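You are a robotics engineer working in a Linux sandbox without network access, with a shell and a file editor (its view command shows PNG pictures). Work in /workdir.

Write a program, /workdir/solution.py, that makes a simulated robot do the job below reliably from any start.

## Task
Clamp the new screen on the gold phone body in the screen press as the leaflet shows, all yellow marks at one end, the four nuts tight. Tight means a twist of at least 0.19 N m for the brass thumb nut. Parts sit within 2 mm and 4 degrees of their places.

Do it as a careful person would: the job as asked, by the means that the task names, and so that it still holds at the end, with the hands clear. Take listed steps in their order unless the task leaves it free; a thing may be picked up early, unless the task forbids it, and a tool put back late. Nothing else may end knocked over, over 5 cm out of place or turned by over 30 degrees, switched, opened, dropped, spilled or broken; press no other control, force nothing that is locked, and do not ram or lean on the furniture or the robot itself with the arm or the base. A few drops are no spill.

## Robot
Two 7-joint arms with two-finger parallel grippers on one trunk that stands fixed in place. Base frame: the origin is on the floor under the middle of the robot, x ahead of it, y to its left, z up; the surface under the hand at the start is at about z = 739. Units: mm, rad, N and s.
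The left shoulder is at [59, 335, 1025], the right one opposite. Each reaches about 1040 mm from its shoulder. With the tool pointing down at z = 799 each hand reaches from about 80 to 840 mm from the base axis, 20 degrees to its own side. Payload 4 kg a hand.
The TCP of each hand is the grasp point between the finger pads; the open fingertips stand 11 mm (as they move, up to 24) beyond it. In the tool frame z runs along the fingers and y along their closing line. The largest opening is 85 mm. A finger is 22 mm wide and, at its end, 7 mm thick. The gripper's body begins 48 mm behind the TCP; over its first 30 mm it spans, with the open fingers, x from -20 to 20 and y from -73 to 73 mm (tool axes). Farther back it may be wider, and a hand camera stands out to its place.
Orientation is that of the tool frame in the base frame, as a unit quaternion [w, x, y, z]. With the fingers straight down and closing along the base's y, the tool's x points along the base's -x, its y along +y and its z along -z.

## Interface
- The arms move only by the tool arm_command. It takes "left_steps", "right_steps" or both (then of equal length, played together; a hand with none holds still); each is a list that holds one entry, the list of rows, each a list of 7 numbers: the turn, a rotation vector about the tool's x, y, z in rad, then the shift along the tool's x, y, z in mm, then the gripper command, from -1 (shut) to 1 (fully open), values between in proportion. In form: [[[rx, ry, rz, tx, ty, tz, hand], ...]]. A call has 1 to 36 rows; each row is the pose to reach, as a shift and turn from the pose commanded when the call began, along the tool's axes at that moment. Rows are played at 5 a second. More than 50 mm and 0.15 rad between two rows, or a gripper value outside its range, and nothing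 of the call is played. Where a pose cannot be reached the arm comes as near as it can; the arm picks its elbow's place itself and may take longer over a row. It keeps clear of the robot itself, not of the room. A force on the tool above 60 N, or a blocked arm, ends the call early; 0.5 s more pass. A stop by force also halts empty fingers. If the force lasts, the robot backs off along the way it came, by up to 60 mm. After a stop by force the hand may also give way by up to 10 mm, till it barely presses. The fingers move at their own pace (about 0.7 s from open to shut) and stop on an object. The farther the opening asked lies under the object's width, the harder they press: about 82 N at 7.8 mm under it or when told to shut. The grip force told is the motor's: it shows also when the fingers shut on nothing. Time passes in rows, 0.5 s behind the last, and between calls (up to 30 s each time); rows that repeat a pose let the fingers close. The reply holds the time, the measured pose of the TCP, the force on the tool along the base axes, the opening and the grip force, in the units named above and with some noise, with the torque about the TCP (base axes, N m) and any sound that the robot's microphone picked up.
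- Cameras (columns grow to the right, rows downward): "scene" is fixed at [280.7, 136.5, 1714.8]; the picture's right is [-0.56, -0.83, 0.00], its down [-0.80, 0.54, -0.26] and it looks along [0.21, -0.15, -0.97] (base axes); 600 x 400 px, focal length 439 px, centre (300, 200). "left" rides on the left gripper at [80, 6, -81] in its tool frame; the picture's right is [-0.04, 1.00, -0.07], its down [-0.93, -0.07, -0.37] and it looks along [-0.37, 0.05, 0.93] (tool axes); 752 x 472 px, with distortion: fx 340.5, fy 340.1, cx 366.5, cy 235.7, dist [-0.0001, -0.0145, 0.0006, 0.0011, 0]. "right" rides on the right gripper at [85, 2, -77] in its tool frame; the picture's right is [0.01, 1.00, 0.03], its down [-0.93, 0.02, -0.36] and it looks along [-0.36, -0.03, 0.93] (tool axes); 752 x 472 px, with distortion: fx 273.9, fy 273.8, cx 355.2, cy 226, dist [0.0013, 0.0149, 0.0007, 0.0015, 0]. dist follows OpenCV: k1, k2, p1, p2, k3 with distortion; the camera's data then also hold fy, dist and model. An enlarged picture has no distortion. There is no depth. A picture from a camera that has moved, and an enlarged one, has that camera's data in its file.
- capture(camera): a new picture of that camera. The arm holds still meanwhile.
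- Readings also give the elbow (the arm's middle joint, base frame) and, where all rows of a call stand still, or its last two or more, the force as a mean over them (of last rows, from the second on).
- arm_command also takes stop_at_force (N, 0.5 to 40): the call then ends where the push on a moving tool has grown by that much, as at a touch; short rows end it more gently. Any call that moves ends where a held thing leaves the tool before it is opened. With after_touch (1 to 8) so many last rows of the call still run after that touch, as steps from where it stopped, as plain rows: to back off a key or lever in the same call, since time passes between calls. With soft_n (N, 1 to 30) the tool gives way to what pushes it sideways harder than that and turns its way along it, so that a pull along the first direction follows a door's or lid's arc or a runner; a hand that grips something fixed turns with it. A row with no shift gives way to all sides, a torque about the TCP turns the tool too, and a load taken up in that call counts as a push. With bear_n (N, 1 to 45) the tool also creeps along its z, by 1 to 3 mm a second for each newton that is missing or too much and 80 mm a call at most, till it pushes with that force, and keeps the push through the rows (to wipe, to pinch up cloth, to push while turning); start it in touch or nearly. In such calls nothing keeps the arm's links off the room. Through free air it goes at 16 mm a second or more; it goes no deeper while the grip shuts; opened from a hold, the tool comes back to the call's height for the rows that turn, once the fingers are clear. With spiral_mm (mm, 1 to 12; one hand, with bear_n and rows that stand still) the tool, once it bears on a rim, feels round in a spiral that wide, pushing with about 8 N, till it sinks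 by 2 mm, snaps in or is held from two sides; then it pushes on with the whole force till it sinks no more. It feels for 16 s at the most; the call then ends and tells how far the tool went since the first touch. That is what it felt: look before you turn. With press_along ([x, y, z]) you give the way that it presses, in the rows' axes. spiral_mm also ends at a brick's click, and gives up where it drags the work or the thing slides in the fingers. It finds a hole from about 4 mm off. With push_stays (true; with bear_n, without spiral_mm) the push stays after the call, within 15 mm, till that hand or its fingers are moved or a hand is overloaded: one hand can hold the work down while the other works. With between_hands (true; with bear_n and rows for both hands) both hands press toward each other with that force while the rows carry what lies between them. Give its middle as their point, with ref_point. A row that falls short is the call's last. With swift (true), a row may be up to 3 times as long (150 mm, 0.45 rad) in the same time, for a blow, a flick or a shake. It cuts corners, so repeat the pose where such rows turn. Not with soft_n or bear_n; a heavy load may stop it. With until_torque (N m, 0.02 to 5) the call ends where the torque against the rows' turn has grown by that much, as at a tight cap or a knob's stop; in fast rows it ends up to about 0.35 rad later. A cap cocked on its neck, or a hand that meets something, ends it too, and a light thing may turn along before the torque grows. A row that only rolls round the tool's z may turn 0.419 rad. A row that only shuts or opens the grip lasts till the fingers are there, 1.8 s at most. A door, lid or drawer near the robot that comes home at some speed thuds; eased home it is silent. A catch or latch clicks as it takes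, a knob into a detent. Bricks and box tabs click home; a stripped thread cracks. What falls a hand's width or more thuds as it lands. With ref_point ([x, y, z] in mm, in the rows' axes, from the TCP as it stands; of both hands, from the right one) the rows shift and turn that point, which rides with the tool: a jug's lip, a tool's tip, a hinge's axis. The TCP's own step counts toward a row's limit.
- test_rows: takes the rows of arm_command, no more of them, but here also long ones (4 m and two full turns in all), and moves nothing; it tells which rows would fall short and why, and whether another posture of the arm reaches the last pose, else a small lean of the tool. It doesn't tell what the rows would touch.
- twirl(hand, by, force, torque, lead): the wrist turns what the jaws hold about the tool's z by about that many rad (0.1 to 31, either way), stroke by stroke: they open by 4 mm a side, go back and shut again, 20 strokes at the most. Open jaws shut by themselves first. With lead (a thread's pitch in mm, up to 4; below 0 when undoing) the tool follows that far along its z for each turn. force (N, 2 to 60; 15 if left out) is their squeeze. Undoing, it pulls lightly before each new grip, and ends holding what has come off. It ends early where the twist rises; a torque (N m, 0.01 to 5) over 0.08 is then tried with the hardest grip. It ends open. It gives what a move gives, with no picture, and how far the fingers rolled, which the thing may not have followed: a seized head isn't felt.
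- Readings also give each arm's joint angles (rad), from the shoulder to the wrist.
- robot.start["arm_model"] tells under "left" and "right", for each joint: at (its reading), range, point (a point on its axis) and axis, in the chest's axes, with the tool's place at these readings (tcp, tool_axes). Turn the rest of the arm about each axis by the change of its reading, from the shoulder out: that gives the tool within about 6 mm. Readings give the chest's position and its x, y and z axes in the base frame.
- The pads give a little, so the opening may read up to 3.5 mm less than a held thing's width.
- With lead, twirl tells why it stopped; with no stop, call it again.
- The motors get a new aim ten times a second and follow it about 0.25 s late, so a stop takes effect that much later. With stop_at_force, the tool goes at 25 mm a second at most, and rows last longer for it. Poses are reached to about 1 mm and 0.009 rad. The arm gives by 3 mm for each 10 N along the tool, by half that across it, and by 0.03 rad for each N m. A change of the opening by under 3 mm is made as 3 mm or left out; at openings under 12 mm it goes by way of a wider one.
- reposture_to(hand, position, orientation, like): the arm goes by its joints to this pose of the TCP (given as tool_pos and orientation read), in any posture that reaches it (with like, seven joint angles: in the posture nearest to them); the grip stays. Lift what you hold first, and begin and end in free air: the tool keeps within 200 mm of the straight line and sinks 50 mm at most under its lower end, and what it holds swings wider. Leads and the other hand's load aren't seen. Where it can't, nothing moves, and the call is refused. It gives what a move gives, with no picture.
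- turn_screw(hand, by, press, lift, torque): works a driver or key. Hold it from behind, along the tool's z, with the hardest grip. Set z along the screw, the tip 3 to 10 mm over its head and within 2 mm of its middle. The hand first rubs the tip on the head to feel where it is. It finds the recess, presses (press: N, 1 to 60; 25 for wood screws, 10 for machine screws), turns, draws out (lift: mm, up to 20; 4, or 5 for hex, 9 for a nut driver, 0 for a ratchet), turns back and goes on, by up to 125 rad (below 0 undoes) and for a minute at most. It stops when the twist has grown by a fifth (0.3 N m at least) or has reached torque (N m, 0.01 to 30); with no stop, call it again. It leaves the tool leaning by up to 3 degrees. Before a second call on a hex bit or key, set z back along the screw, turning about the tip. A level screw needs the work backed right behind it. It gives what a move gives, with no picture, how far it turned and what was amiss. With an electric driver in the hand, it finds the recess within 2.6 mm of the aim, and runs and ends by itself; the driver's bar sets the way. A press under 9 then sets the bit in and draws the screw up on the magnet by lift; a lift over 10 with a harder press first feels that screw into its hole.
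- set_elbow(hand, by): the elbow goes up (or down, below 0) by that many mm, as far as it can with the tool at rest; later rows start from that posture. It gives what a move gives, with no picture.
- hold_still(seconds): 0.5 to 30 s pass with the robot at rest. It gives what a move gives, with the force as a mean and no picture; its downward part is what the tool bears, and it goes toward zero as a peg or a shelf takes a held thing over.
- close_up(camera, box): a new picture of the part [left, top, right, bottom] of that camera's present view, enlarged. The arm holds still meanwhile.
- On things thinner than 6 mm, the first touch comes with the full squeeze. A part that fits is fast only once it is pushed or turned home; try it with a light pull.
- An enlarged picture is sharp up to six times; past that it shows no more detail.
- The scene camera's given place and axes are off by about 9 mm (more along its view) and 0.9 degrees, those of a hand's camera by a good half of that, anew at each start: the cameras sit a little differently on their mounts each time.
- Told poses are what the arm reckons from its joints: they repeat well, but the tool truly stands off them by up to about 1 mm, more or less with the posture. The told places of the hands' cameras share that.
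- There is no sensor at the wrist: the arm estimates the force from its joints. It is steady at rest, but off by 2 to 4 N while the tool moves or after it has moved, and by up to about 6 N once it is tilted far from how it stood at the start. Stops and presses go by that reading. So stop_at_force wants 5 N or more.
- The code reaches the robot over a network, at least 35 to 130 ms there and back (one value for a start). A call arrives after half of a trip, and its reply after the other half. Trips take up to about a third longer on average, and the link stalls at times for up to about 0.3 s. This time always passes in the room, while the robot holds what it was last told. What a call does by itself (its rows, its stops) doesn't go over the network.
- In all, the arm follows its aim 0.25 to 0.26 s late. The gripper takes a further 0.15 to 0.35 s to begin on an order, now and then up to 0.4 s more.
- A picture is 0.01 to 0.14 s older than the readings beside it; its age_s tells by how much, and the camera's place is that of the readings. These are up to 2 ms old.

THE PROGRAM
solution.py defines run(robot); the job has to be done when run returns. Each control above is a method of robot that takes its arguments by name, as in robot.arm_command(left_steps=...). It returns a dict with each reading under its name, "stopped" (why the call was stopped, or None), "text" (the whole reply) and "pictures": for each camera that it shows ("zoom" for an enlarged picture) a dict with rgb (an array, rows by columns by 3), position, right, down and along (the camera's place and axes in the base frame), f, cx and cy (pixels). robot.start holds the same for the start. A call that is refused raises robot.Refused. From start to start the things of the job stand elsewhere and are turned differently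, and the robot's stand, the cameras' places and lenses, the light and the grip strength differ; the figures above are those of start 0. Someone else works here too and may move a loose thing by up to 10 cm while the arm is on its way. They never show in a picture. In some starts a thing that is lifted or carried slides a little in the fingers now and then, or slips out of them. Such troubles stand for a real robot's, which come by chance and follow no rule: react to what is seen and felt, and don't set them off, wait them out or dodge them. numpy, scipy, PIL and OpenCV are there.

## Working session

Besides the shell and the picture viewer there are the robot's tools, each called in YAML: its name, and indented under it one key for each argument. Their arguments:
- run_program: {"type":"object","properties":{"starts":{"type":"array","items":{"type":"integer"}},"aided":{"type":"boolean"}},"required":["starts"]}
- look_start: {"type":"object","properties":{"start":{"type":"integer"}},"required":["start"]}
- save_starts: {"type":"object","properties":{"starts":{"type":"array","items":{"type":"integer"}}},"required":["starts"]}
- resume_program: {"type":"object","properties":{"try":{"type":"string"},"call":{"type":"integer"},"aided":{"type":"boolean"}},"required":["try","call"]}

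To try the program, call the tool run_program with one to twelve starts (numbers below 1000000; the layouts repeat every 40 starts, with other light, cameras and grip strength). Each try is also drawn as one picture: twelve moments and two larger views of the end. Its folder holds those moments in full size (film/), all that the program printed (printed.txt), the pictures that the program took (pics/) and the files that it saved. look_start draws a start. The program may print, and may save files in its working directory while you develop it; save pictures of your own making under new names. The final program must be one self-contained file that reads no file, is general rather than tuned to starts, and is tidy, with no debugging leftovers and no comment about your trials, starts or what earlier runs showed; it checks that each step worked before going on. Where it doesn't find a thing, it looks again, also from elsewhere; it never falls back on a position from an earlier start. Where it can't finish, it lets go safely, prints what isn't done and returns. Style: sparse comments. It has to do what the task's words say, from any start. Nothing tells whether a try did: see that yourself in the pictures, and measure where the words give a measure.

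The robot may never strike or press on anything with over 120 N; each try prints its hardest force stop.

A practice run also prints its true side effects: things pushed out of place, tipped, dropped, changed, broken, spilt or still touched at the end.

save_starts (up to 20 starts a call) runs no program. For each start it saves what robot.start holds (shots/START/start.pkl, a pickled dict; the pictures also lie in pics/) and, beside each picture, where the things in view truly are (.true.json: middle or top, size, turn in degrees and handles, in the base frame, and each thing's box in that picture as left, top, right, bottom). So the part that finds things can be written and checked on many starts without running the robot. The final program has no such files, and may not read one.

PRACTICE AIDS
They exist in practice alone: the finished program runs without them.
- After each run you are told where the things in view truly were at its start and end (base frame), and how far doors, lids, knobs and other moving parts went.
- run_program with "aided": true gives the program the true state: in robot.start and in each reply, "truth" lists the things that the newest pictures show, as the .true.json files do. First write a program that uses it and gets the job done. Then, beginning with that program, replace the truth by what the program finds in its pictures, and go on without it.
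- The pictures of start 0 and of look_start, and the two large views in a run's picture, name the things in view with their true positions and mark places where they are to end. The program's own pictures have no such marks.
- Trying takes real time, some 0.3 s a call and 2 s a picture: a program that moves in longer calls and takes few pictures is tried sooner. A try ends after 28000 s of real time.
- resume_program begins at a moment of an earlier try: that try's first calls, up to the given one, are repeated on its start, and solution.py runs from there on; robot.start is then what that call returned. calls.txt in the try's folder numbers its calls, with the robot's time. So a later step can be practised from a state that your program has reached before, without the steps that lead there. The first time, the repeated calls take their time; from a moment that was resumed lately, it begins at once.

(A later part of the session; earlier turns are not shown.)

View /tmp/a.png

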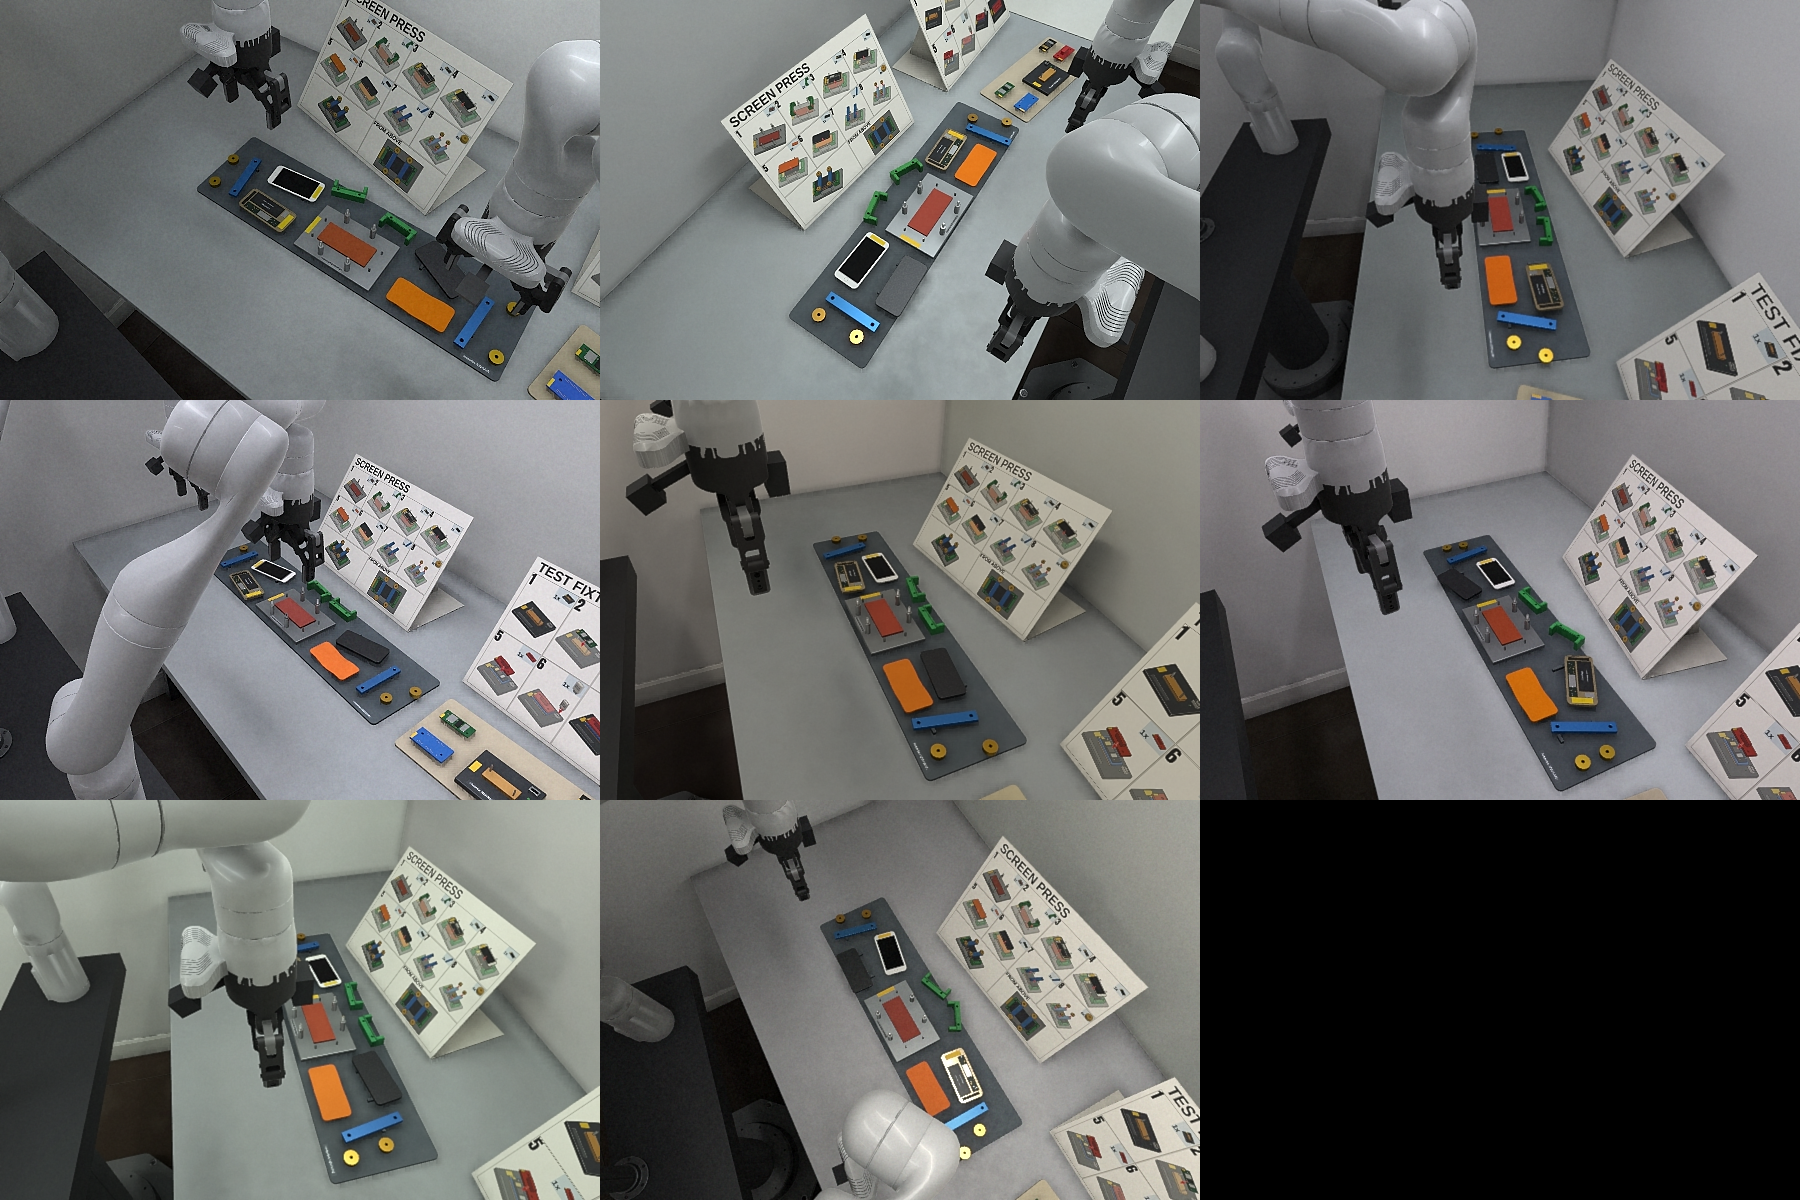

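```bash
cd /workdir; cat > dev/base0.py <<'E'
import numpy as np, cv2, pickle
from scipy.spatial.transform import Rotation as Rot, Slerp
np.set_printoptions(precision=2,suppress=True,linewidth=170)
DOWN=np.array([[-1.,0,0],[0,1,0],[0,0,-1]])
def rz(a): return Rot.from_euler('z',a,degrees=True).as_matrix()
def ry(a): return Rot.from_euler('y',a,degrees=True).as_matrix()
def TR(yaw,tilt=0): return rz(yaw)@ry(-tilt)@DOWN
class Arm:
    def __init__(s,robot,side):
        s.r=robot;s.side=side;s.take(robot.start);s.yaw=0;s.tilt=0;s.shots=[];s.cp=s.p.copy();s.cR=s.R.copy()
    def take(s,d):
        s.d=d;s.p=np.array(d[s.side+'_tool_pos']);q=d[s.side+'_orientation']
        s.R=Rot.from_quat([*q[1:],q[0]]).as_matrix();s.open=d[s.side+'_opening']
        s.F=np.array(d[s.side+'_ft_force']);s.T=np.array(d[s.side+'_ft_torque']);s.gf=d[s.side+'_grasp_force']
        if not hasattr(s,'g'):
            s.g=min(1,s.open/42.5-1);c=d['pictures'][s.side]
            s.co=s.R.T@(c['position']-s.p);s.ca=s.R.T@c['along']
        return d
    def rows(s,rows,**k):
        return s.take(s.r.arm_command(**{s.side+'_steps':[[list(map(float,r)) for r in rows]]},**k))
    def go(s,p=None,yaw=None,tilt=None,g=None,step=45,hold=0,**k):
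        yaw=s.yaw if yaw is None else yaw;tilt=s.tilt if tilt is None else tilt
        p=s.cp if p is None else np.array(p,float)
        if g is not None: s.g=g/42.5-1
        n=int(max(1,np.ceil(np.linalg.norm(p-s.cp)/step),np.ceil(np.hypot(yaw-s.yaw,tilt-s.tilt)/8)))
        W=[(s.cp+(p-s.cp)*i/n,TR(s.yaw+(yaw-s.yaw)*i/n,s.tilt+(tilt-s.tilt)*i/n)) for i in range(1,n+1)]
        W+=[W[-1]]*hold
        for i in range(0,len(W),20):
            rows=[[*Rot.from_matrix(s.cR.T@R).as_rotvec(),*(s.cR.T@(q-s.cp)),s.g] for q,R in W[i:i+20]]
            d=s.rows(rows,**k);s.cp,s.cR=W[i:i+20][-1]
            if d['stopped']: s.cp,s.cR=s.p.copy(),s.R.copy();break
        s.yaw,s.tilt=yaw,tilt
        return d
    def look(s,c,yaw,tilt,dist,zoom=(1,),tag=''):
        R=TR(yaw,tilt);s.go(np.array(c)-R@(s.co+s.ca*dist),yaw,tilt,hold=3)
        for z in zoom: s.shot(z,tag)
    def shot(s,z=1,tag='',c=(376,236)):
        d=s.r.capture(camera=s.side) if z==1 else s.r.close_up(camera=s.side,box=[int(c[0]-376/z),int(c[1]-236/z),int(c[0]+376/z),int(c[1]+236/z)])
        s.shots.append(dict(pic=list(d['pictures'].values())[0],p=s.p,R=s.R,open=s.open,tag=tag,side=s.side,truth=d.get('truth')))
        return d
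    def err(s): return s.p-s.cp,np.degrees(Rot.from_matrix(s.R@s.cR.T).as_rotvec())
def things(d,name):
    T=d['truth']
    if isinstance(T,dict): T=T['things']
    return [t for t in T if name in t['name']]
E
cat dev/base0.py > solution.py; cat >> solution.py <<'E'
def run(robot):
    c=np.array([560,27,757.])
    L=Arm(robot,'left');R=Arm(robot,'right')
    R.go([400,-400,1050])
    L.go(c+[0,0,120]);print('E',*L.err())
    for i in range(3): L.take(robot.hold_still(seconds=.5));print('hold',*L.err(),L.F,L.T)
    for dv in [(0,0,-10),(0,0,-10),(0,0,-3),(.5,0,0),(.5,0,0),(.5,0,0),(-.5,0,0),(-.5,0,0),(0,.5,0),(0,.5,0),(0,-.5,0),(0,-.5,0),(0,0,-5),(0,0,-5),(0,0,5),(0,0,20),(0,30,0),(0,0,-20),(0,-30,20),(0,0,-20),(30,0,20),(0,0,-20)]:
        L.go(L.cp+dv);print(dv,*L.err(),L.F,L.T)
        L.take(robot.hold_still(seconds=1));print('      hold',*L.err(),L.F,L.T)
    print(L.shot().keys())
    for yaw,tilt in [(0,0),(0,-22),(0,20),(45,0),(90,0),(90,-22),(90,25),(135,0),(180,-22),(225,0),(270,0),(270,25)]:
        L.look(c,yaw,tilt,215,(1.7,),'press');print(yaw,tilt,*L.err(),L.d['left_joint angles'],[l for l in L.d['text'].split('\n') if 'allow' in l])
    m=[657,89,757]
    for yaw,tilt in [(270,20),(225,0),(180,-10),(135,0),(90,25),(90,-22),(45,20),(0,20),(0,-22)]:
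        L.look(m,yaw,tilt,215,(3.5,),'mould')
    for nm,m,z in [('screen',[600,203,754],2.4),('plate',[516,207,756],2.4),('bar',[526,299,756],2.2),('nut',[575,360,752],6),('body',[653,-132,756],2.4),('foam',[555,-148,753],2.4)]:
        A=L if m[1]>0 else R;sg=1 if m[1]>0 else -1
        if nm=='body': L.go([400,350,1050],0,0)
        for yaw,tilt in [(0,25),(0,-22),(90,25),(180,-5),(90,-22)]:
            A.look(m,sg*yaw,tilt,215,(z,),nm)
    for yaw,tilt in [(-90,0),(-180,-22),(-90,25),(0,0),(0,-22)]:
        R.look(c,yaw,tilt,215,(1.7,),'press');print(yaw,tilt,*R.err(),R.d['right_joint angles'],[l for l in R.d['text'].split('\n') if 'allow' in l])
    pickle.dump(L.shots+R.shots,open('shots.pkl','wb'))
E
```

```text
(no output)
```

run_program:
  starts: [0]
  aided: true

```text
start 0: the program ran to its end; ended at 238 s after 163 calls; force stops 0; side effects: none; picture: runs/003_start0/film.png
truly, at the start (base frame, mm): green mould end middle [657.0, 89.0, 757.0], turned -174.0 degrees; blue clamp bar middle [526.0, 299.0, 756.0], turned 90.0 degrees; green mould end middle [667.0, -14.0, 757.0], turned -174.0 degrees; blue clamp bar middle [603.0, -239.0, 756.0], turned 105.0 degrees; gold phone body middle [653.0, -132.0, 756.0], turned -120.0 degrees; new white screen middle [600.0, 203.0, 754.0], turned 83.0 degrees; orange foam pad middle [555.0, -148.0, 753.0], turned -84.0 degrees; black pressure plate middle [516.0, 207.0, 756.0], turned 75.0 degrees; brass thumb nut middle [508.0, 356.0, 752.0], turned -85.0 degrees; brass thumb nut middle [575.0, 360.0, 752.0], turned 127.0 degrees; brass thumb nut middle [567.0, -289.0, 752.0], turned -174.0 degrees; brass thumb nut middle [642.0, -266.0, 752.0], turned -161.0 degrees; blue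 contact plate middle [582.0, -427.0, 756.0], turned -84.0 degrees; screen press middle [560.0, 27.0, 773.0], turned -84.0 degrees; green radio board middle [662.0, -419.0, 756.0], turned -84.0 degrees; grey job board middle [589.0, 30.0, 746.0], turned -84.0 degrees
truly, at the end (base frame, mm): green mould end middle [657.0, 89.0, 757.0], turned -174.0 degrees; blue clamp bar middle [526.0, 299.0, 756.0], turned 90.0 degrees; green mould end middle [667.0, -14.0, 757.0], turned -174.0 degrees; blue clamp bar middle [603.0, -239.0, 756.0], turned 105.0 degrees; gold phone body middle [653.0, -132.0, 756.0], turned -120.0 degrees; new white screen middle [600.0, 203.0, 754.0], turned 83.0 degrees; orange foam pad middle [555.0, -148.0, 753.0], turned -84.0 degrees; black pressure plate middle [516.0, 207.0, 756.0], turned 75.0 degrees; brass thumb nut middle [508.0, 356.0, 752.0], turned -85.0 degrees; brass thumb nut middle [575.0, 360.0, 752.0], turned 127.0 degrees; brass thumb nut middle [567.0, -289.0, 752.0], turned -174.0 degrees; brass thumb nut middle [642.0, -266.0, 752.0], turned -161.0 degrees; screen press middle [560.0, 27.0, 773.0], turned -84.0 degrees; grey job board middle [589.0, 30.0, 746.0], turned -84.0 degrees; leaflet middle [821.0, 41.0, 872.0], turned -82.0 degrees
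5]"]
0 20 [-3.75 -0.32 -1.69] [ 0.   -2.01  0.  ] [0.501, 0.648, -0.384, 1.712, 0.827, 0.702, 1.742] ["left joints allow a turn about the tool's z of: [1.571, -6.283]"]
45 0 [-3.65 -0.35 -0.47] [-0.07 -1.64 -0.08] [0.361, 0.853, -0.414, 1.176, 0.356, 1.154, 1.574] ["left joints allow a turn about the tool's z of: [1.745, -5.411]"]
90 0 [-3.48 -0.27  0.13] [-0.   -1.94  0.  ] [0.426, 0.817, -0.23, 1.203, 0.208, 1.115, 0.899] ["left joints allow a turn about the tool's z of: [2.443, -4.538]"]
90 -22 [-4.08 -0.17 -0.3 ] [ 0.06 -2.08 -0.09] [-0.012, 0.771, -0.492, 1.506, -0.021, 0.764, 1.265] ["left joints allow a turn about the tool's z of: [2.618, -5.061]"]
90 25 [-3.58 -0.3  -0.65] [-0.17 -2.21  0.26] [0.75, 1.164, -0.045, 0.559, 0.374, 1.702, 0.782] ["left joints allow a turn about the tool's z of: [2.269, -4.014]"]
135 0 [-3.75 -0.35 -0.07] [-0.28 -1.87 -0.07] [0.487, 0.778, -0.068, 1.258, 0.068, 1.077, 0.218] ["left joints allow a turn about the tool's z of: [3.316, -3.84]"]
180 -22 [-3.33 -0.18 -2.3 ] [ 0.02 -2.24 -0.11] [1.012, 0.583, 0.424, 1.866, 0.089, 0.405, -0.763] ["left joints allow a turn about the tool's z of: [4.712, -3.316]"]
225 0 [-3.45 -0.25 -1.17] [-0.02 -1.75  0.07] [0.785, 0.757, 0.433, 1.358, -0.321, 1.066, -1.098] ["left joints allow a turn about the tool's z of: [5.061, -2.443]"]
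270 0 [-3.72  0.27 -1.37] [ 0.16 -2.11  0.08] [0.906, 0.794, 0.621, 1.358, -0.464, 1.103, -1.806] ["left joints allow a turn about the tool's z of: [5.76, -1.571]"]
270 25 [-3.92  0.3  -1.55] [-0.07 -1.91  0.01] [0.468, 0.667, 0.333, 1.679, -0.852, 0.887, -1.199] ["left joints allow a turn about the tool's z of: [5.76, -2.094]"]
-90 0 [-21.15  -0.04 -23.75] [ 0.08 -9.65 -0.  ] [0.302, 0.892, -0.744, 1.356, 0.796, 1.061, 0.368] ["right joints allow a turn about the tool's z of: [4.538, -2.793]"]
-180 -22 [-17.38   0.55 -33.17] [ 0.  -9.8 -0. ] [1.155, 0.684, 0.346, 1.864, 0.686, 0.347, -1.538] ["right joints allow a turn about the tool's z of: [2.443, -5.061]"]
-90 25 [-19.65   0.51 -23.94] [-0.08 -9.83 -0.15] [0.764, 1.192, -0.466, 0.639, 0.796, 1.677, 0.473] ["right joints allow a turn about the tool's z of: [3.665, -2.618]"]
0 0 [-21.06   0.05 -23.85] [ 0.   -9.64  0.  ] [0.257, 0.977, -0.925, 1.316, 0.953, 1.171, 1.855] ["right joints allow a turn about the tool's z of: [6.109, -1.222]"]
0 -22 [-19.22  -0.15 -15.17] [ 0.11 -9.83 -0.02] [0.368, 1.274, -0.965, 0.504, 0.754, 1.714, 2.354] ["right joints allow a turn about the tool's z of: [5.585, -0.698]"]
```

```bash
cd /workdir; d=$(ls -d runs/* | tail -1); ls $d; head -52 $d/printed.txt
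```

```text
calls.txt
film
film.png
pics
printed.txt
shots.pkl
solution.py
E [ 0.9 -0.3 -0.3] [0.11 0.   0.  ]
hold [ 0.2 -0.1  0.4] [ 0.   -0.11  0.  ] [1.8 1.2 1. ] [-0.05  0.22  0.03]
hold [ 0.1 -0.1  0.3] [0. 0. 0.] [1.8 1.1 0.8] [-0.06  0.2   0.02]
hold [ 0.2 -0.1  0.3] [0. 0. 0.] [1.6 1.2 0.8] [-0.07  0.19  0.02]
(0, 0, -10) [ 0.5 -0.4  0.3] [ 0.   -0.11  0.  ] [2.  1.2 1.5] [-0.31  0.19 -0.2 ]
      hold [ 0.5 -0.3  0.6] [ 0.   -0.11  0.  ] [1.8 1.2 1.3] [-0.31  0.15 -0.17]
(0, 0, -10) [ 0.4 -0.3  0. ] [0. 0. 0.] [2.9 1.8 1.1] [-0.33  0.48 -0.13]
      hold [ 0.5 -0.3  0.4] [ 0.   -0.11  0.  ] [2.9 1.6 1. ] [-0.3   0.48 -0.13]
(0, 0, -3) [ 0.2 -0.4  0. ] [0. 0. 0.] [3.7 1.4 1.3] [-0.25  0.49 -0.11]
      hold [ 0.3 -0.3  0.4] [ 0.   -0.11  0.  ] [3.7 1.4 1.3] [-0.25  0.5  -0.09]
(0.5, 0, 0) [-0.2 -0.3  0.4] [0. 0. 0.] [3.8 1.4 1.2] [-0.24  0.53 -0.12]
      hold [-0.2 -0.3  0.4] [0. 0. 0.] [3.7 1.4 1.5] [-0.27  0.51 -0.11]
(0.5, 0, 0) [ 0.  -0.9  0.1] [0. 0. 0.] [4.  1.2 0.6] [-0.28  0.63 -0.25]
      hold [ 0.1 -0.8  0.2] [ 0.   -0.11  0.  ] [4.  1.2 0.7] [-0.31  0.63 -0.24]
(0.5, 0, 0) [0.4 0.3 0.3] [0. 0. 0.] [3.8 0.9 0.7] [-0.33  0.59 -0.26]
      hold [0.3 0.2 0.3] [0. 0. 0.] [3.9 1.  0.8] [-0.34  0.6  -0.24]
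(-0.5, 0, 0) [0.7 0.2 0.3] [0. 0. 0.] [3.9 0.9 0.8] [-0.33  0.61 -0.24]
      hold [0.7 0.1 0.3] [0. 0. 0.] [3.7 0.9 0.8] [-0.33  0.54 -0.23]
(-0.5, 0, 0) [ 0.7 -0.8  0.2] [0. 0. 0.] [4.  0.8 0.6] [-0.31  0.59 -0.34]
      hold [ 0.8 -0.7  0.2] [0. 0. 0.] [4.1 0.7 0.6] [-0.32  0.6  -0.35]
(0, 0.5, 0) [0.5 0.1 0.2] [ 0.   -0.11  0.  ] [3.7 0.3 0.5] [-0.26  0.39 -0.25]
      hold [0.4 0.1 0. ] [0. 0. 0.] [3.8 0.3 0.5] [-0.27  0.41 -0.3 ]
(0, 0.5, 0) [ 0.4 -0.4  0. ] [ 0.   -0.11  0.  ] [3.6 0.5 0.7] [-0.29  0.37 -0.27]
      hold [ 0.4 -0.4  0. ] [0. 0. 0.] [3.6 0.4 0.6] [-0.25  0.39 -0.29]
(0, -0.5, 0) [0.4 0.1 0. ] [ 0.   -0.11  0.  ] [3.7 0.5 0.7] [-0.3   0.39 -0.31]
      hold [0.4 0.1 0. ] [0. 0. 0.] [3.6 0.4 0.6] [-0.28  0.39 -0.27]
(0, -0.5, 0) [-0.1 -0.4  0.1] [0. 0. 0.] [3.8 0.7 0.9] [-0.3   0.43 -0.26]
      hold [ 0.  -0.3  0.2] [0. 0. 0.] [3.6 0.8 0.7] [-0.35  0.41 -0.27]
(0, 0, -5) [-0.3 -0.3 -0.5] [0. 0. 0.] [3.6 1.  0.8] [-0.27  0.47 -0.16]
      hold [-0.1 -0.3 -0.2] [ 0.   -0.11  0.  ] [3.6 0.8 0.9] [-0.25  0.49 -0.15]
(0, 0, -5) [-0.2 -0.3  0.1] [ 0.   -0.11  0.  ] [3.5 0.5 0.2] [-0.1   0.3  -0.07]
      hold [-0.2 -0.2 -0.1] [0. 0. 0.] [3.6 0.5 0.4] [-0.11  0.28 -0.08]
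(0, 0, 5) [ 0.7 -0.5 -0.3] [-0.11 -0.11  0.  ] [ 3.4 -0.2  0.3] [-0.33  0.45 -0.17]
      hold [ 0.5 -0.4 -0.3] [0. 0. 0.] [ 3.3 -0.1  0.1] [-0.32  0.45 -0.19]
(0, 0, 20) [0.4 0.  0.3] [-0.11 -0.11  0.  ] [ 1.8  0.5 -1.3] [-0.16 -0.08 -0.33]
      hold [ 0.3 -0.2  0.1] [0. 0. 0.] [ 2.   0.5 -1.2] [-0.18 -0.04 -0.35]
(0, 30, 0) [0.5 0.  1.1] [-0.11 -0.11  0.  ] [ 3.3  0.  -0.5] [-0.06  0.45 -0.35]
      hold [ 0.3 -0.3  0.7] [0. 0. 0.] [ 3.4  0.  -0.5] [-0.07  0.43 -0.36]
(0, 0, -20) [ 0.4  0.  -0.5] [0. 0. 0.] [1.6 0.4 1.3] [-0.2   0.06 -0.22]
      hold [ 0.5  0.2 -0.3] [ 0.   -0.11  0.  ] [1.2 0.3 1.3] [-0.2   0.03 -0.21]
(0, -30, 20) [0.  0.2 0.1] [ 0.11 -0.11  0.11] [ 1.4 -0.9  0.9] [ 0.01  0.27 -0.11]
      hold [-0.1  0.   0.2] [ 0.   -0.11  0.  ] [ 1.3 -0.7  1.3] [-0.02  0.19 -0.19]
(0, 0, -20) [ 0.2 -0.5  0. ] [ 0.   -0.11  0.  ] [2.3 0.3 1.2] [-0.27  0.34 -0.29]
      hold [ 0.2 -0.1 -0.1] [ 0.   -0.11  0.  ] [2.6 0.1 1.1] [-0.19  0.36 -0.3 ]
(30, 0, 20) [ 0.2 -0.2  0.6] [-0.11  0.11  0.  ] [ 1.8 -0.1  0.7] [-0.12  0.3  -0.35]
      hold [0.2 0.  0.7] [ 0.   -0.11  0.  ] [1.8 0.5 0.6] [-0.16  0.31 -0.35]
(0, 0, -20) [ 0.  -0.6  0.6] [ 0.   -0.11  0.  ] [ 3.3 -0.6 -0.5] [-0.26  0.59 -0.25]
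      hold [ 0.  -0.7  0.3] [ 0.   -0.11  0.  ] [ 2.9 -0.4 -0.6] [-0.28  0.53 -0.22]
dict_keys(['stopped', 'text', 'taken', 'truth', 'pictures'])
0 0 [-0.07 -0.52  0.23] [0. 0. 0.] [0.283, 0.909, -0.63, 1.152, 0.517, 1.23, 2.251] ["left joints allow a turn about the tool's z of: [1.047, -6.109]"]
0 -22 [-3.47 -0.62  1.1 ] [-0.22 -1.96  0.04] [0.45, 1.386, -0.616, 0.04, 0.435, 2.032, 2.615] ["left joints allow a turn about the tool's z of: [0.349, -5.585]"]
0 20 [-3.75 -0.32 -1.69] [ 0.   -2.01  0.  ] [0.501, 0.648, -0.384, 1.712, 0.827, 0.702, 1.742] ["left joints allow a turn about the tool's z of: [1.571, -6.283]"]
```

```bash
cd /workdir; cp runs/003_start0/shots.pkl dev/geo0.pkl; cat > dev/show.py <<'E'
import numpy as np,cv2,pickle
def mont(ims,cols,out='/tmp/a.png',sc=1,rot=False):
    ims=[np.ascontiguousarray(i[::-1,::-1]) if rot else i for i in ims]
    if sc!=1: ims=[cv2.resize(i,None,fx=sc,fy=sc,interpolation=cv2.INTER_AREA if sc<1 else cv2.INTER_CUBIC) for i in ims]
    h=max(i.shape[0] for i in ims);w=max(i.shape[1] for i in ims)
    m=np.zeros((h*((len(ims)+cols-1)//cols),w*cols,3),np.uint8)
    for k,i in enumerate(ims):
        if i.ndim==2: i=np.dstack([i]*3)
        m[(k//cols)*h:(k//cols)*h+i.shape[0],(k%cols)*w:(k%cols)*w+i.shape[1]]=i
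    cv2.imwrite(out,m[...,::-1])
E
cd dev; python3 - <<'E'
from show import *
S=pickle.load(open('geo0.pkl','rb'))
print([(i,s['tag']) for i,s in enumerate(S)])
mont([S[i]['pic']['rgb'] for i in (13,14,15,17,19,20)],2,rot=True)
mont([S[i]['pic']['rgb'] for i in (3,7,22,37,42,47)],2,'/tmp/b.png',rot=True)
E
```

```text
[(0, ''), (1, 'press'), (2, 'press'), (3, 'press'), (4, 'press'), (5, 'press'), (6, 'press'), (7, 'press'), (8, 'press'), (9, 'press'), (10, 'press'), (11, 'press'), (12, 'press'), (13, 'mould'), (14, 'mould'), (15, 'mould'), (16, 'mould'), (17, 'mould'), (18, 'mould'), (19, 'mould'), (20, 'mould'), (21, 'mould'), (22, 'screen'), (23, 'screen'), (24, 'screen'), (25, 'screen'), (26, 'screen'), (27, 'plate'), (28, 'plate'), (29, 'plate'), (30, 'plate'), (31, 'plate'), (32, 'bar'), (33, 'bar'), (34, 'bar'), (35, 'bar'), (36, 'bar'), (37, 'nut'), (38, 'nut'), (39, 'nut'), (40, 'nut'), (41, 'nut'), (42, 'body'), (43, 'body'), (44, 'body'), (45, 'body'), (46, 'body'), (47, 'foam'), (48, 'foam'), (49, 'foam'), (50, 'foam'), (51, 'foam'), (52, 'press'), (53, 'press'), (54, 'press'), (55, 'press'), (56, 'press')]
```

View /tmp/a.png

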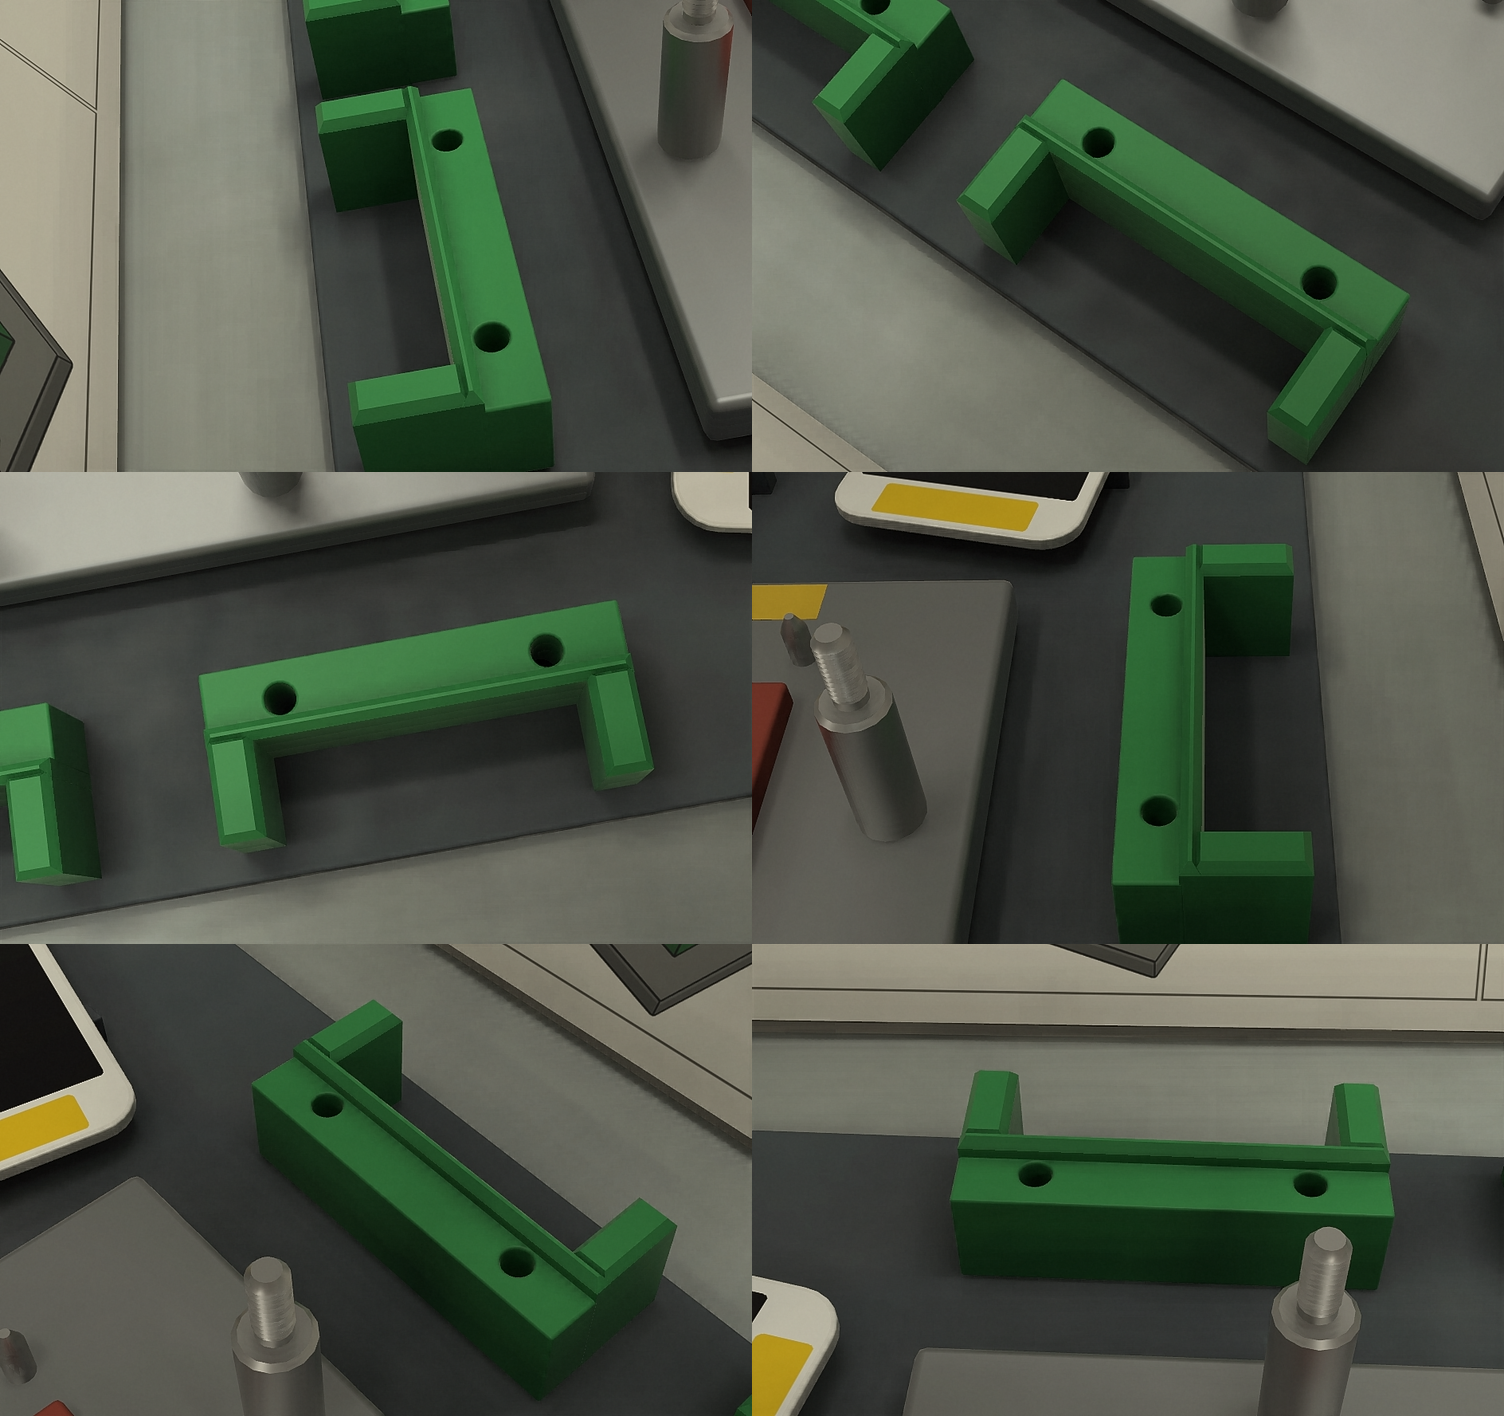

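View /tmp/b.png

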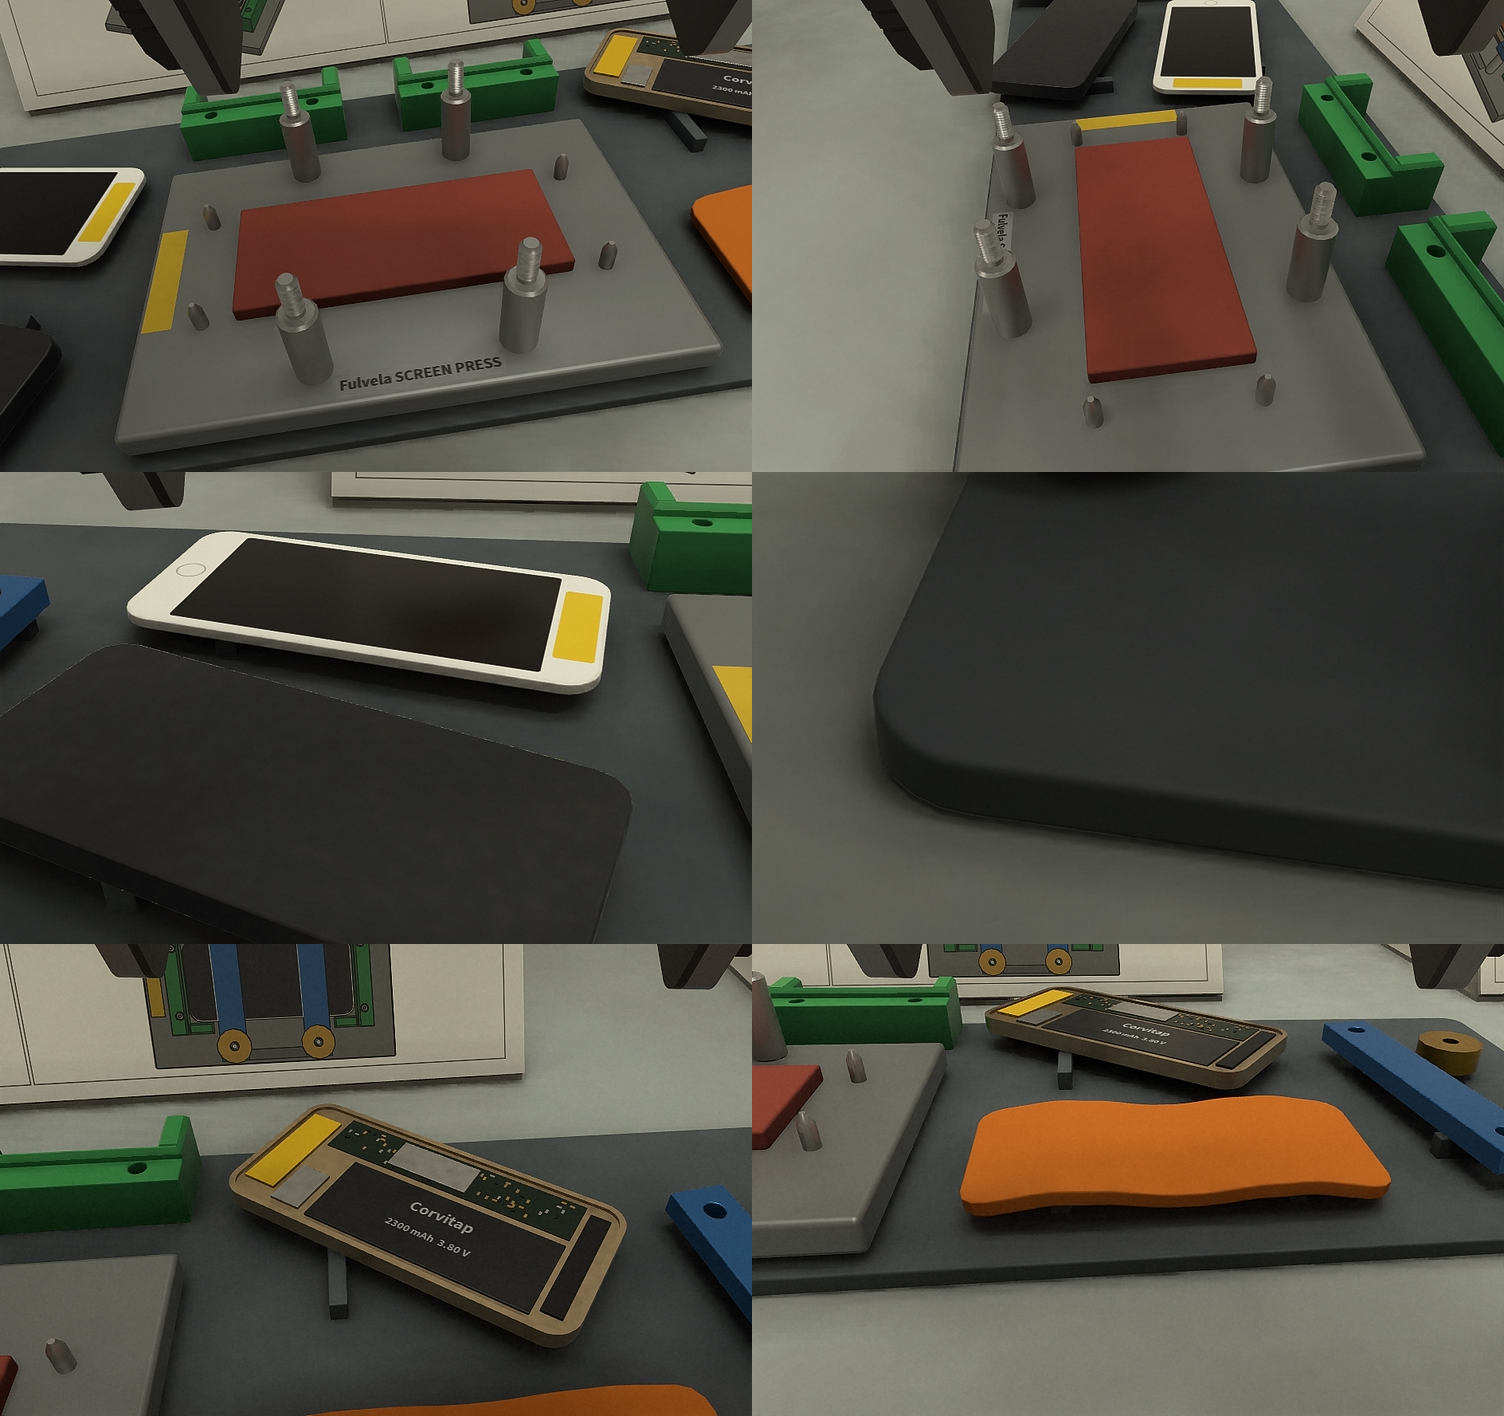

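```bash
cd /workdir/dev; cat > geo.py <<'E'
import numpy as np,cv2,pickle
from scipy.spatial.transform import Rotation as Rot
from scipy.optimize import least_squares
from show import mont
np.set_printoptions(precision=2,suppress=True,linewidth=170)
def T(v):
    M=np.eye(4);M[:3,:3]=cv2.Rodrigues(np.radians(np.array(v[3:6],float)))[0];M[:3,3]=v[:3];return M
def campose(p):
    M=np.eye(4);R=np.c_[p['right'],p['down'],p['along']];u,_,vt=np.linalg.svd(R);M[:3,:3]=u@vt;M[:3,3]=p['position'];return M
def seg(a,b,n):
    a=np.array(a,float);b=np.array(b,float);t=(np.arange(n)+.5)[:,None]/n
    return np.c_[a+(b-a)*(.06+.88*t),np.tile((b-a)/np.linalg.norm(b-a),(n,1))]
def rect(x0,x1,y0,y1,z,n,m):
    return np.r_[seg((x0,y0,z),(x1,y0,z),n),seg((x1,y0,z),(x1,y1,z),m),seg((x1,y1,z),(x0,y1,z),n),seg((x0,y1,z),(x0,y0,z),m)]
def rrect(a,b,r,z,n,m):
    o=[seg((-a+r,-b,z),(a-r,-b,z),n),seg((a,-b+r,z),(a,b-r,z),m),seg((a-r,b,z),(-a+r,b,z),n),seg((-a,b-r,z),(-a,-b+r,z),m)]
    c=circ(0,0,z,r,12);c[:,0]+=np.sign(c[:,0])*(a-r);c[:,1]+=np.sign(c[:,1])*(b-r)
    return np.concatenate(o+[c])
def circ(x,y,z,r,n):
    t=(np.arange(n)+.5)*2*np.pi/n
    return np.c_[x+r*np.cos(t),y+r*np.sin(t),z+0*t,-np.sin(t),np.cos(t),0*t]
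def rod(x,y,r,z0,z1,eye,n):
    d=eye[:2]-[x,y];L=np.linalg.norm(d);d=d/L;c=min(r/L,1);s=np.sqrt(1-c*c);o=[]
    for sg in(1,-1):
        p=np.array([x,y])+r*(c*d+sg*s*np.array([-d[1],d[0]]));o.append(seg((*p,z0),(*p,z1),n))
    return np.concatenate(o)
def hidden(P,eye,boxes):
    h=np.zeros(len(P),bool);d=eye-P;d[np.abs(d)<1e-9]=1e-9
    for b in boxes:
        lo=np.array(b[0::2])+.25;hi=np.array(b[1::2])-.25
        t0=(lo-P)/d;t1=(hi-P)/d
        a=np.minimum(t0,t1).max(1);e=np.maximum(t0,t1).min(1);h|=(a<e)&(e>0)
    return h
def proj(pic,M,P):
    Q=P@M[:3,:3].T+M[:3,3];return Q[:,:2]/Q[:,2:]*pic['f']+[pic['cx'],pic['cy']]
def find(pic,uv,n,r):
    if 'g' not in pic: pic['g']=cv2.GaussianBlur(pic['rgb'].astype(np.float32),(0,0),.7)
    t=np.arange(-r-1,r+1.01,.5);pr=0
    for k in(-2,-1,0,1,2):
        X=uv[:,None]+n[:,None]*t[None,:,None]+k*np.c_[-n[:,1],n[:,0]][:,None]-PIX
        pr=pr+cv2.remap(pic['g'],X[...,0].astype(np.float32),X[...,1].astype(np.float32),cv2.INTER_LINEAR)/5
    g=np.linalg.norm(pr[:,2:]-pr[:,:-2],axis=2);t=t[1:-1]
    pk=(g[:,1:-1]>=g[:,2:])&(g[:,1:-1]>g[:,:-2])
    sc=np.sqrt(g[:,1:-1])*pk*np.exp(-(t[1:-1]/r)**2)
    i=sc.argmax(1)+1;a=np.arange(len(g));gl,g0,gr=g[a,i-1],g[a,i],g[a,i+1]
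    off=t[i]+.25*np.clip((gl-gr)/np.minimum(gl-2*g0+gr,-1e-6),-1,1)
    ok=(sc.max(1)>0)&(g0>3)&(uv[:,0]>r+3)&(uv[:,0]<748-r)&(uv[:,1]>r+3)&(uv[:,1]<468-r)
    return uv+n*off[:,None],ok
PIX=0.5
def solve(shots,model,dims,free,pose,radii,out='/tmp/a.png',show=(0,1,2,3),corr=None,Ms=None):
    dims=dict(dims)
    if Ms is None: Ms=[np.linalg.inv(campose(s['pic'])@(np.eye(4) if corr is None else corr[s['side']]))@pose for s in shots]
    for it,(r,fr) in enumerate(radii):
        obs=[]
        for s,M in zip(shots,Ms):
            eye=np.linalg.inv(M)[:3,3];E,B=model(dims,eye);uv=proj(s['pic'],M,E[:,:3]);d=proj(s['pic'],M,E[:,:3]+.1*E[:,3:])-uv
            n=np.c_[-d[:,1],d[:,0]];n/=np.linalg.norm(n,axis=1)[:,None]
            q,ok=find(s['pic'],uv,n,r);vis=~hidden(E[:,:3],eye,B);obs.append((eye,q,n,ok&vis,uv,vis))
        fr=free if fr else []
        def res(x):
            D=dict(dims);D.update({k:dims[k]+x[i] for i,k in enumerate(fr)});o=[]
            for j,(s,M,(eye,q,n,ok,_,_)) in enumerate(zip(shots,Ms,obs)):
                E,_=model(D,eye);v=x[len(fr)+6*j:][:6]
                o.append((((proj(s['pic'],M@T(v),E[:,:3])-q)*n).sum(1))[ok])
            return np.r_[np.concatenate(o),x*.5]
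        R=least_squares(res,np.zeros(len(fr)+6*len(Ms)),loss='cauchy',f_scale=r/5,max_nfev=8);x=R.x
        dims.update({k:dims[k]+x[i] for i,k in enumerate(fr)});Ms=[M@T(x[len(fr)+6*j:][:6]) for j,M in enumerate(Ms)]
    print('med res',np.median(np.abs(R.fun)),{k:round(float(v),2) for k,v in dims.items()})
    ims=[]
    for j in show:
        im=shots[j]['pic']['rgb'].copy();_,q,n,ok,uv,vis=obs[j]
        for p,o,qq in zip(uv[vis],ok[vis],q[vis]): cv2.circle(im,tuple(np.round((p-PIX)*8).astype(int)),9,(0,255,255) if o and np.linalg.norm(p-qq)<1 else (255,0,255),-1,cv2.LINE_AA,3)
        ims.append(im)
    if ims: mont(ims,2,out,rot=True)
    return dims,Ms
def press(d,eye):
    E=[rect(-d['ba'],d['ba'],-d['bb'],d['bb'],d['bh'],16,8),rect(-d['ba2'],d['ba2'],-d['bb2'],d['bb2'],d['bz'],16,8),rect(d['y0'],d['y1'],-d['yb'],d['yb'],0,3,8)]
    B=[(-d['ba'],d['ba'],-d['bb'],d['bb'],-1,d['bh']-.3)]
    for sx in(1,-1):
        for sy in(1,-1):
            x,y=sx*d['px'],sy*d['py']
            E+=[rod(x,y,d['pr'],1,d['ph']-1,eye,6),rod(x,y,d['sr'],d['ph']+3,d['sh']-2,eye,3),circ(x,y,d['sh'],d['tr'],10),circ(x,y,d['ph'],d['qr'],14)]
            for r,z in((d['pr']*.75,d['ph']),(d['sr']*.85,d['sh'])): B.append((x-r,x+r,y-r,y+r,0,z))
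            x,y=sx*d['nx'],sy*d['ny']
            E+=[rod(x,y,d['nr'],0,5,eye,2),circ(x,y,d['nh'],d['nt'],6)]
    return np.concatenate(E),B
E
cat > g1.py <<'E'
from geo import *
S=pickle.load(open('geo0.pkl','rb'))
sh=[s for s in S if s['tag']=='press']
d=dict(ba=55,bb=23,bh=4,ba2=55,bb2=23,bz=0,y0=-90,y1=-80,yb=22,px=28,py=49,pr=6,ph=32,sr=3,sh=47,tr=2.2,qr=5,nx=70,ny=22,nr=2.5,nh=10,nt=1)
solve(sh,press,d,[],T([560,27,755,0,0,-84]),[(12,0)],show=(0,2,5,8))
E
time python3 g1.py
```

```text
med res 2.9273965418764627 {'ba': 55.0, 'bb': 23.0, 'bh': 4.0, 'ba2': 55.0, 'bb2': 23.0, 'bz': 0.0, 'y0': -90.0, 'y1': -80.0, 'yb': 22.0, 'px': 28.0, 'py': 49.0, 'pr': 6.0, 'ph': 32.0, 'sr': 3.0, 'sh': 47.0, 'tr': 2.2, 'qr': 5.0, 'nx': 70.0, 'ny': 22.0, 'nr': 2.5, 'nh': 10.0, 'nt': 1.0}
real	0m18.326s
user	0m19.055s
sys	0m0.258s
```

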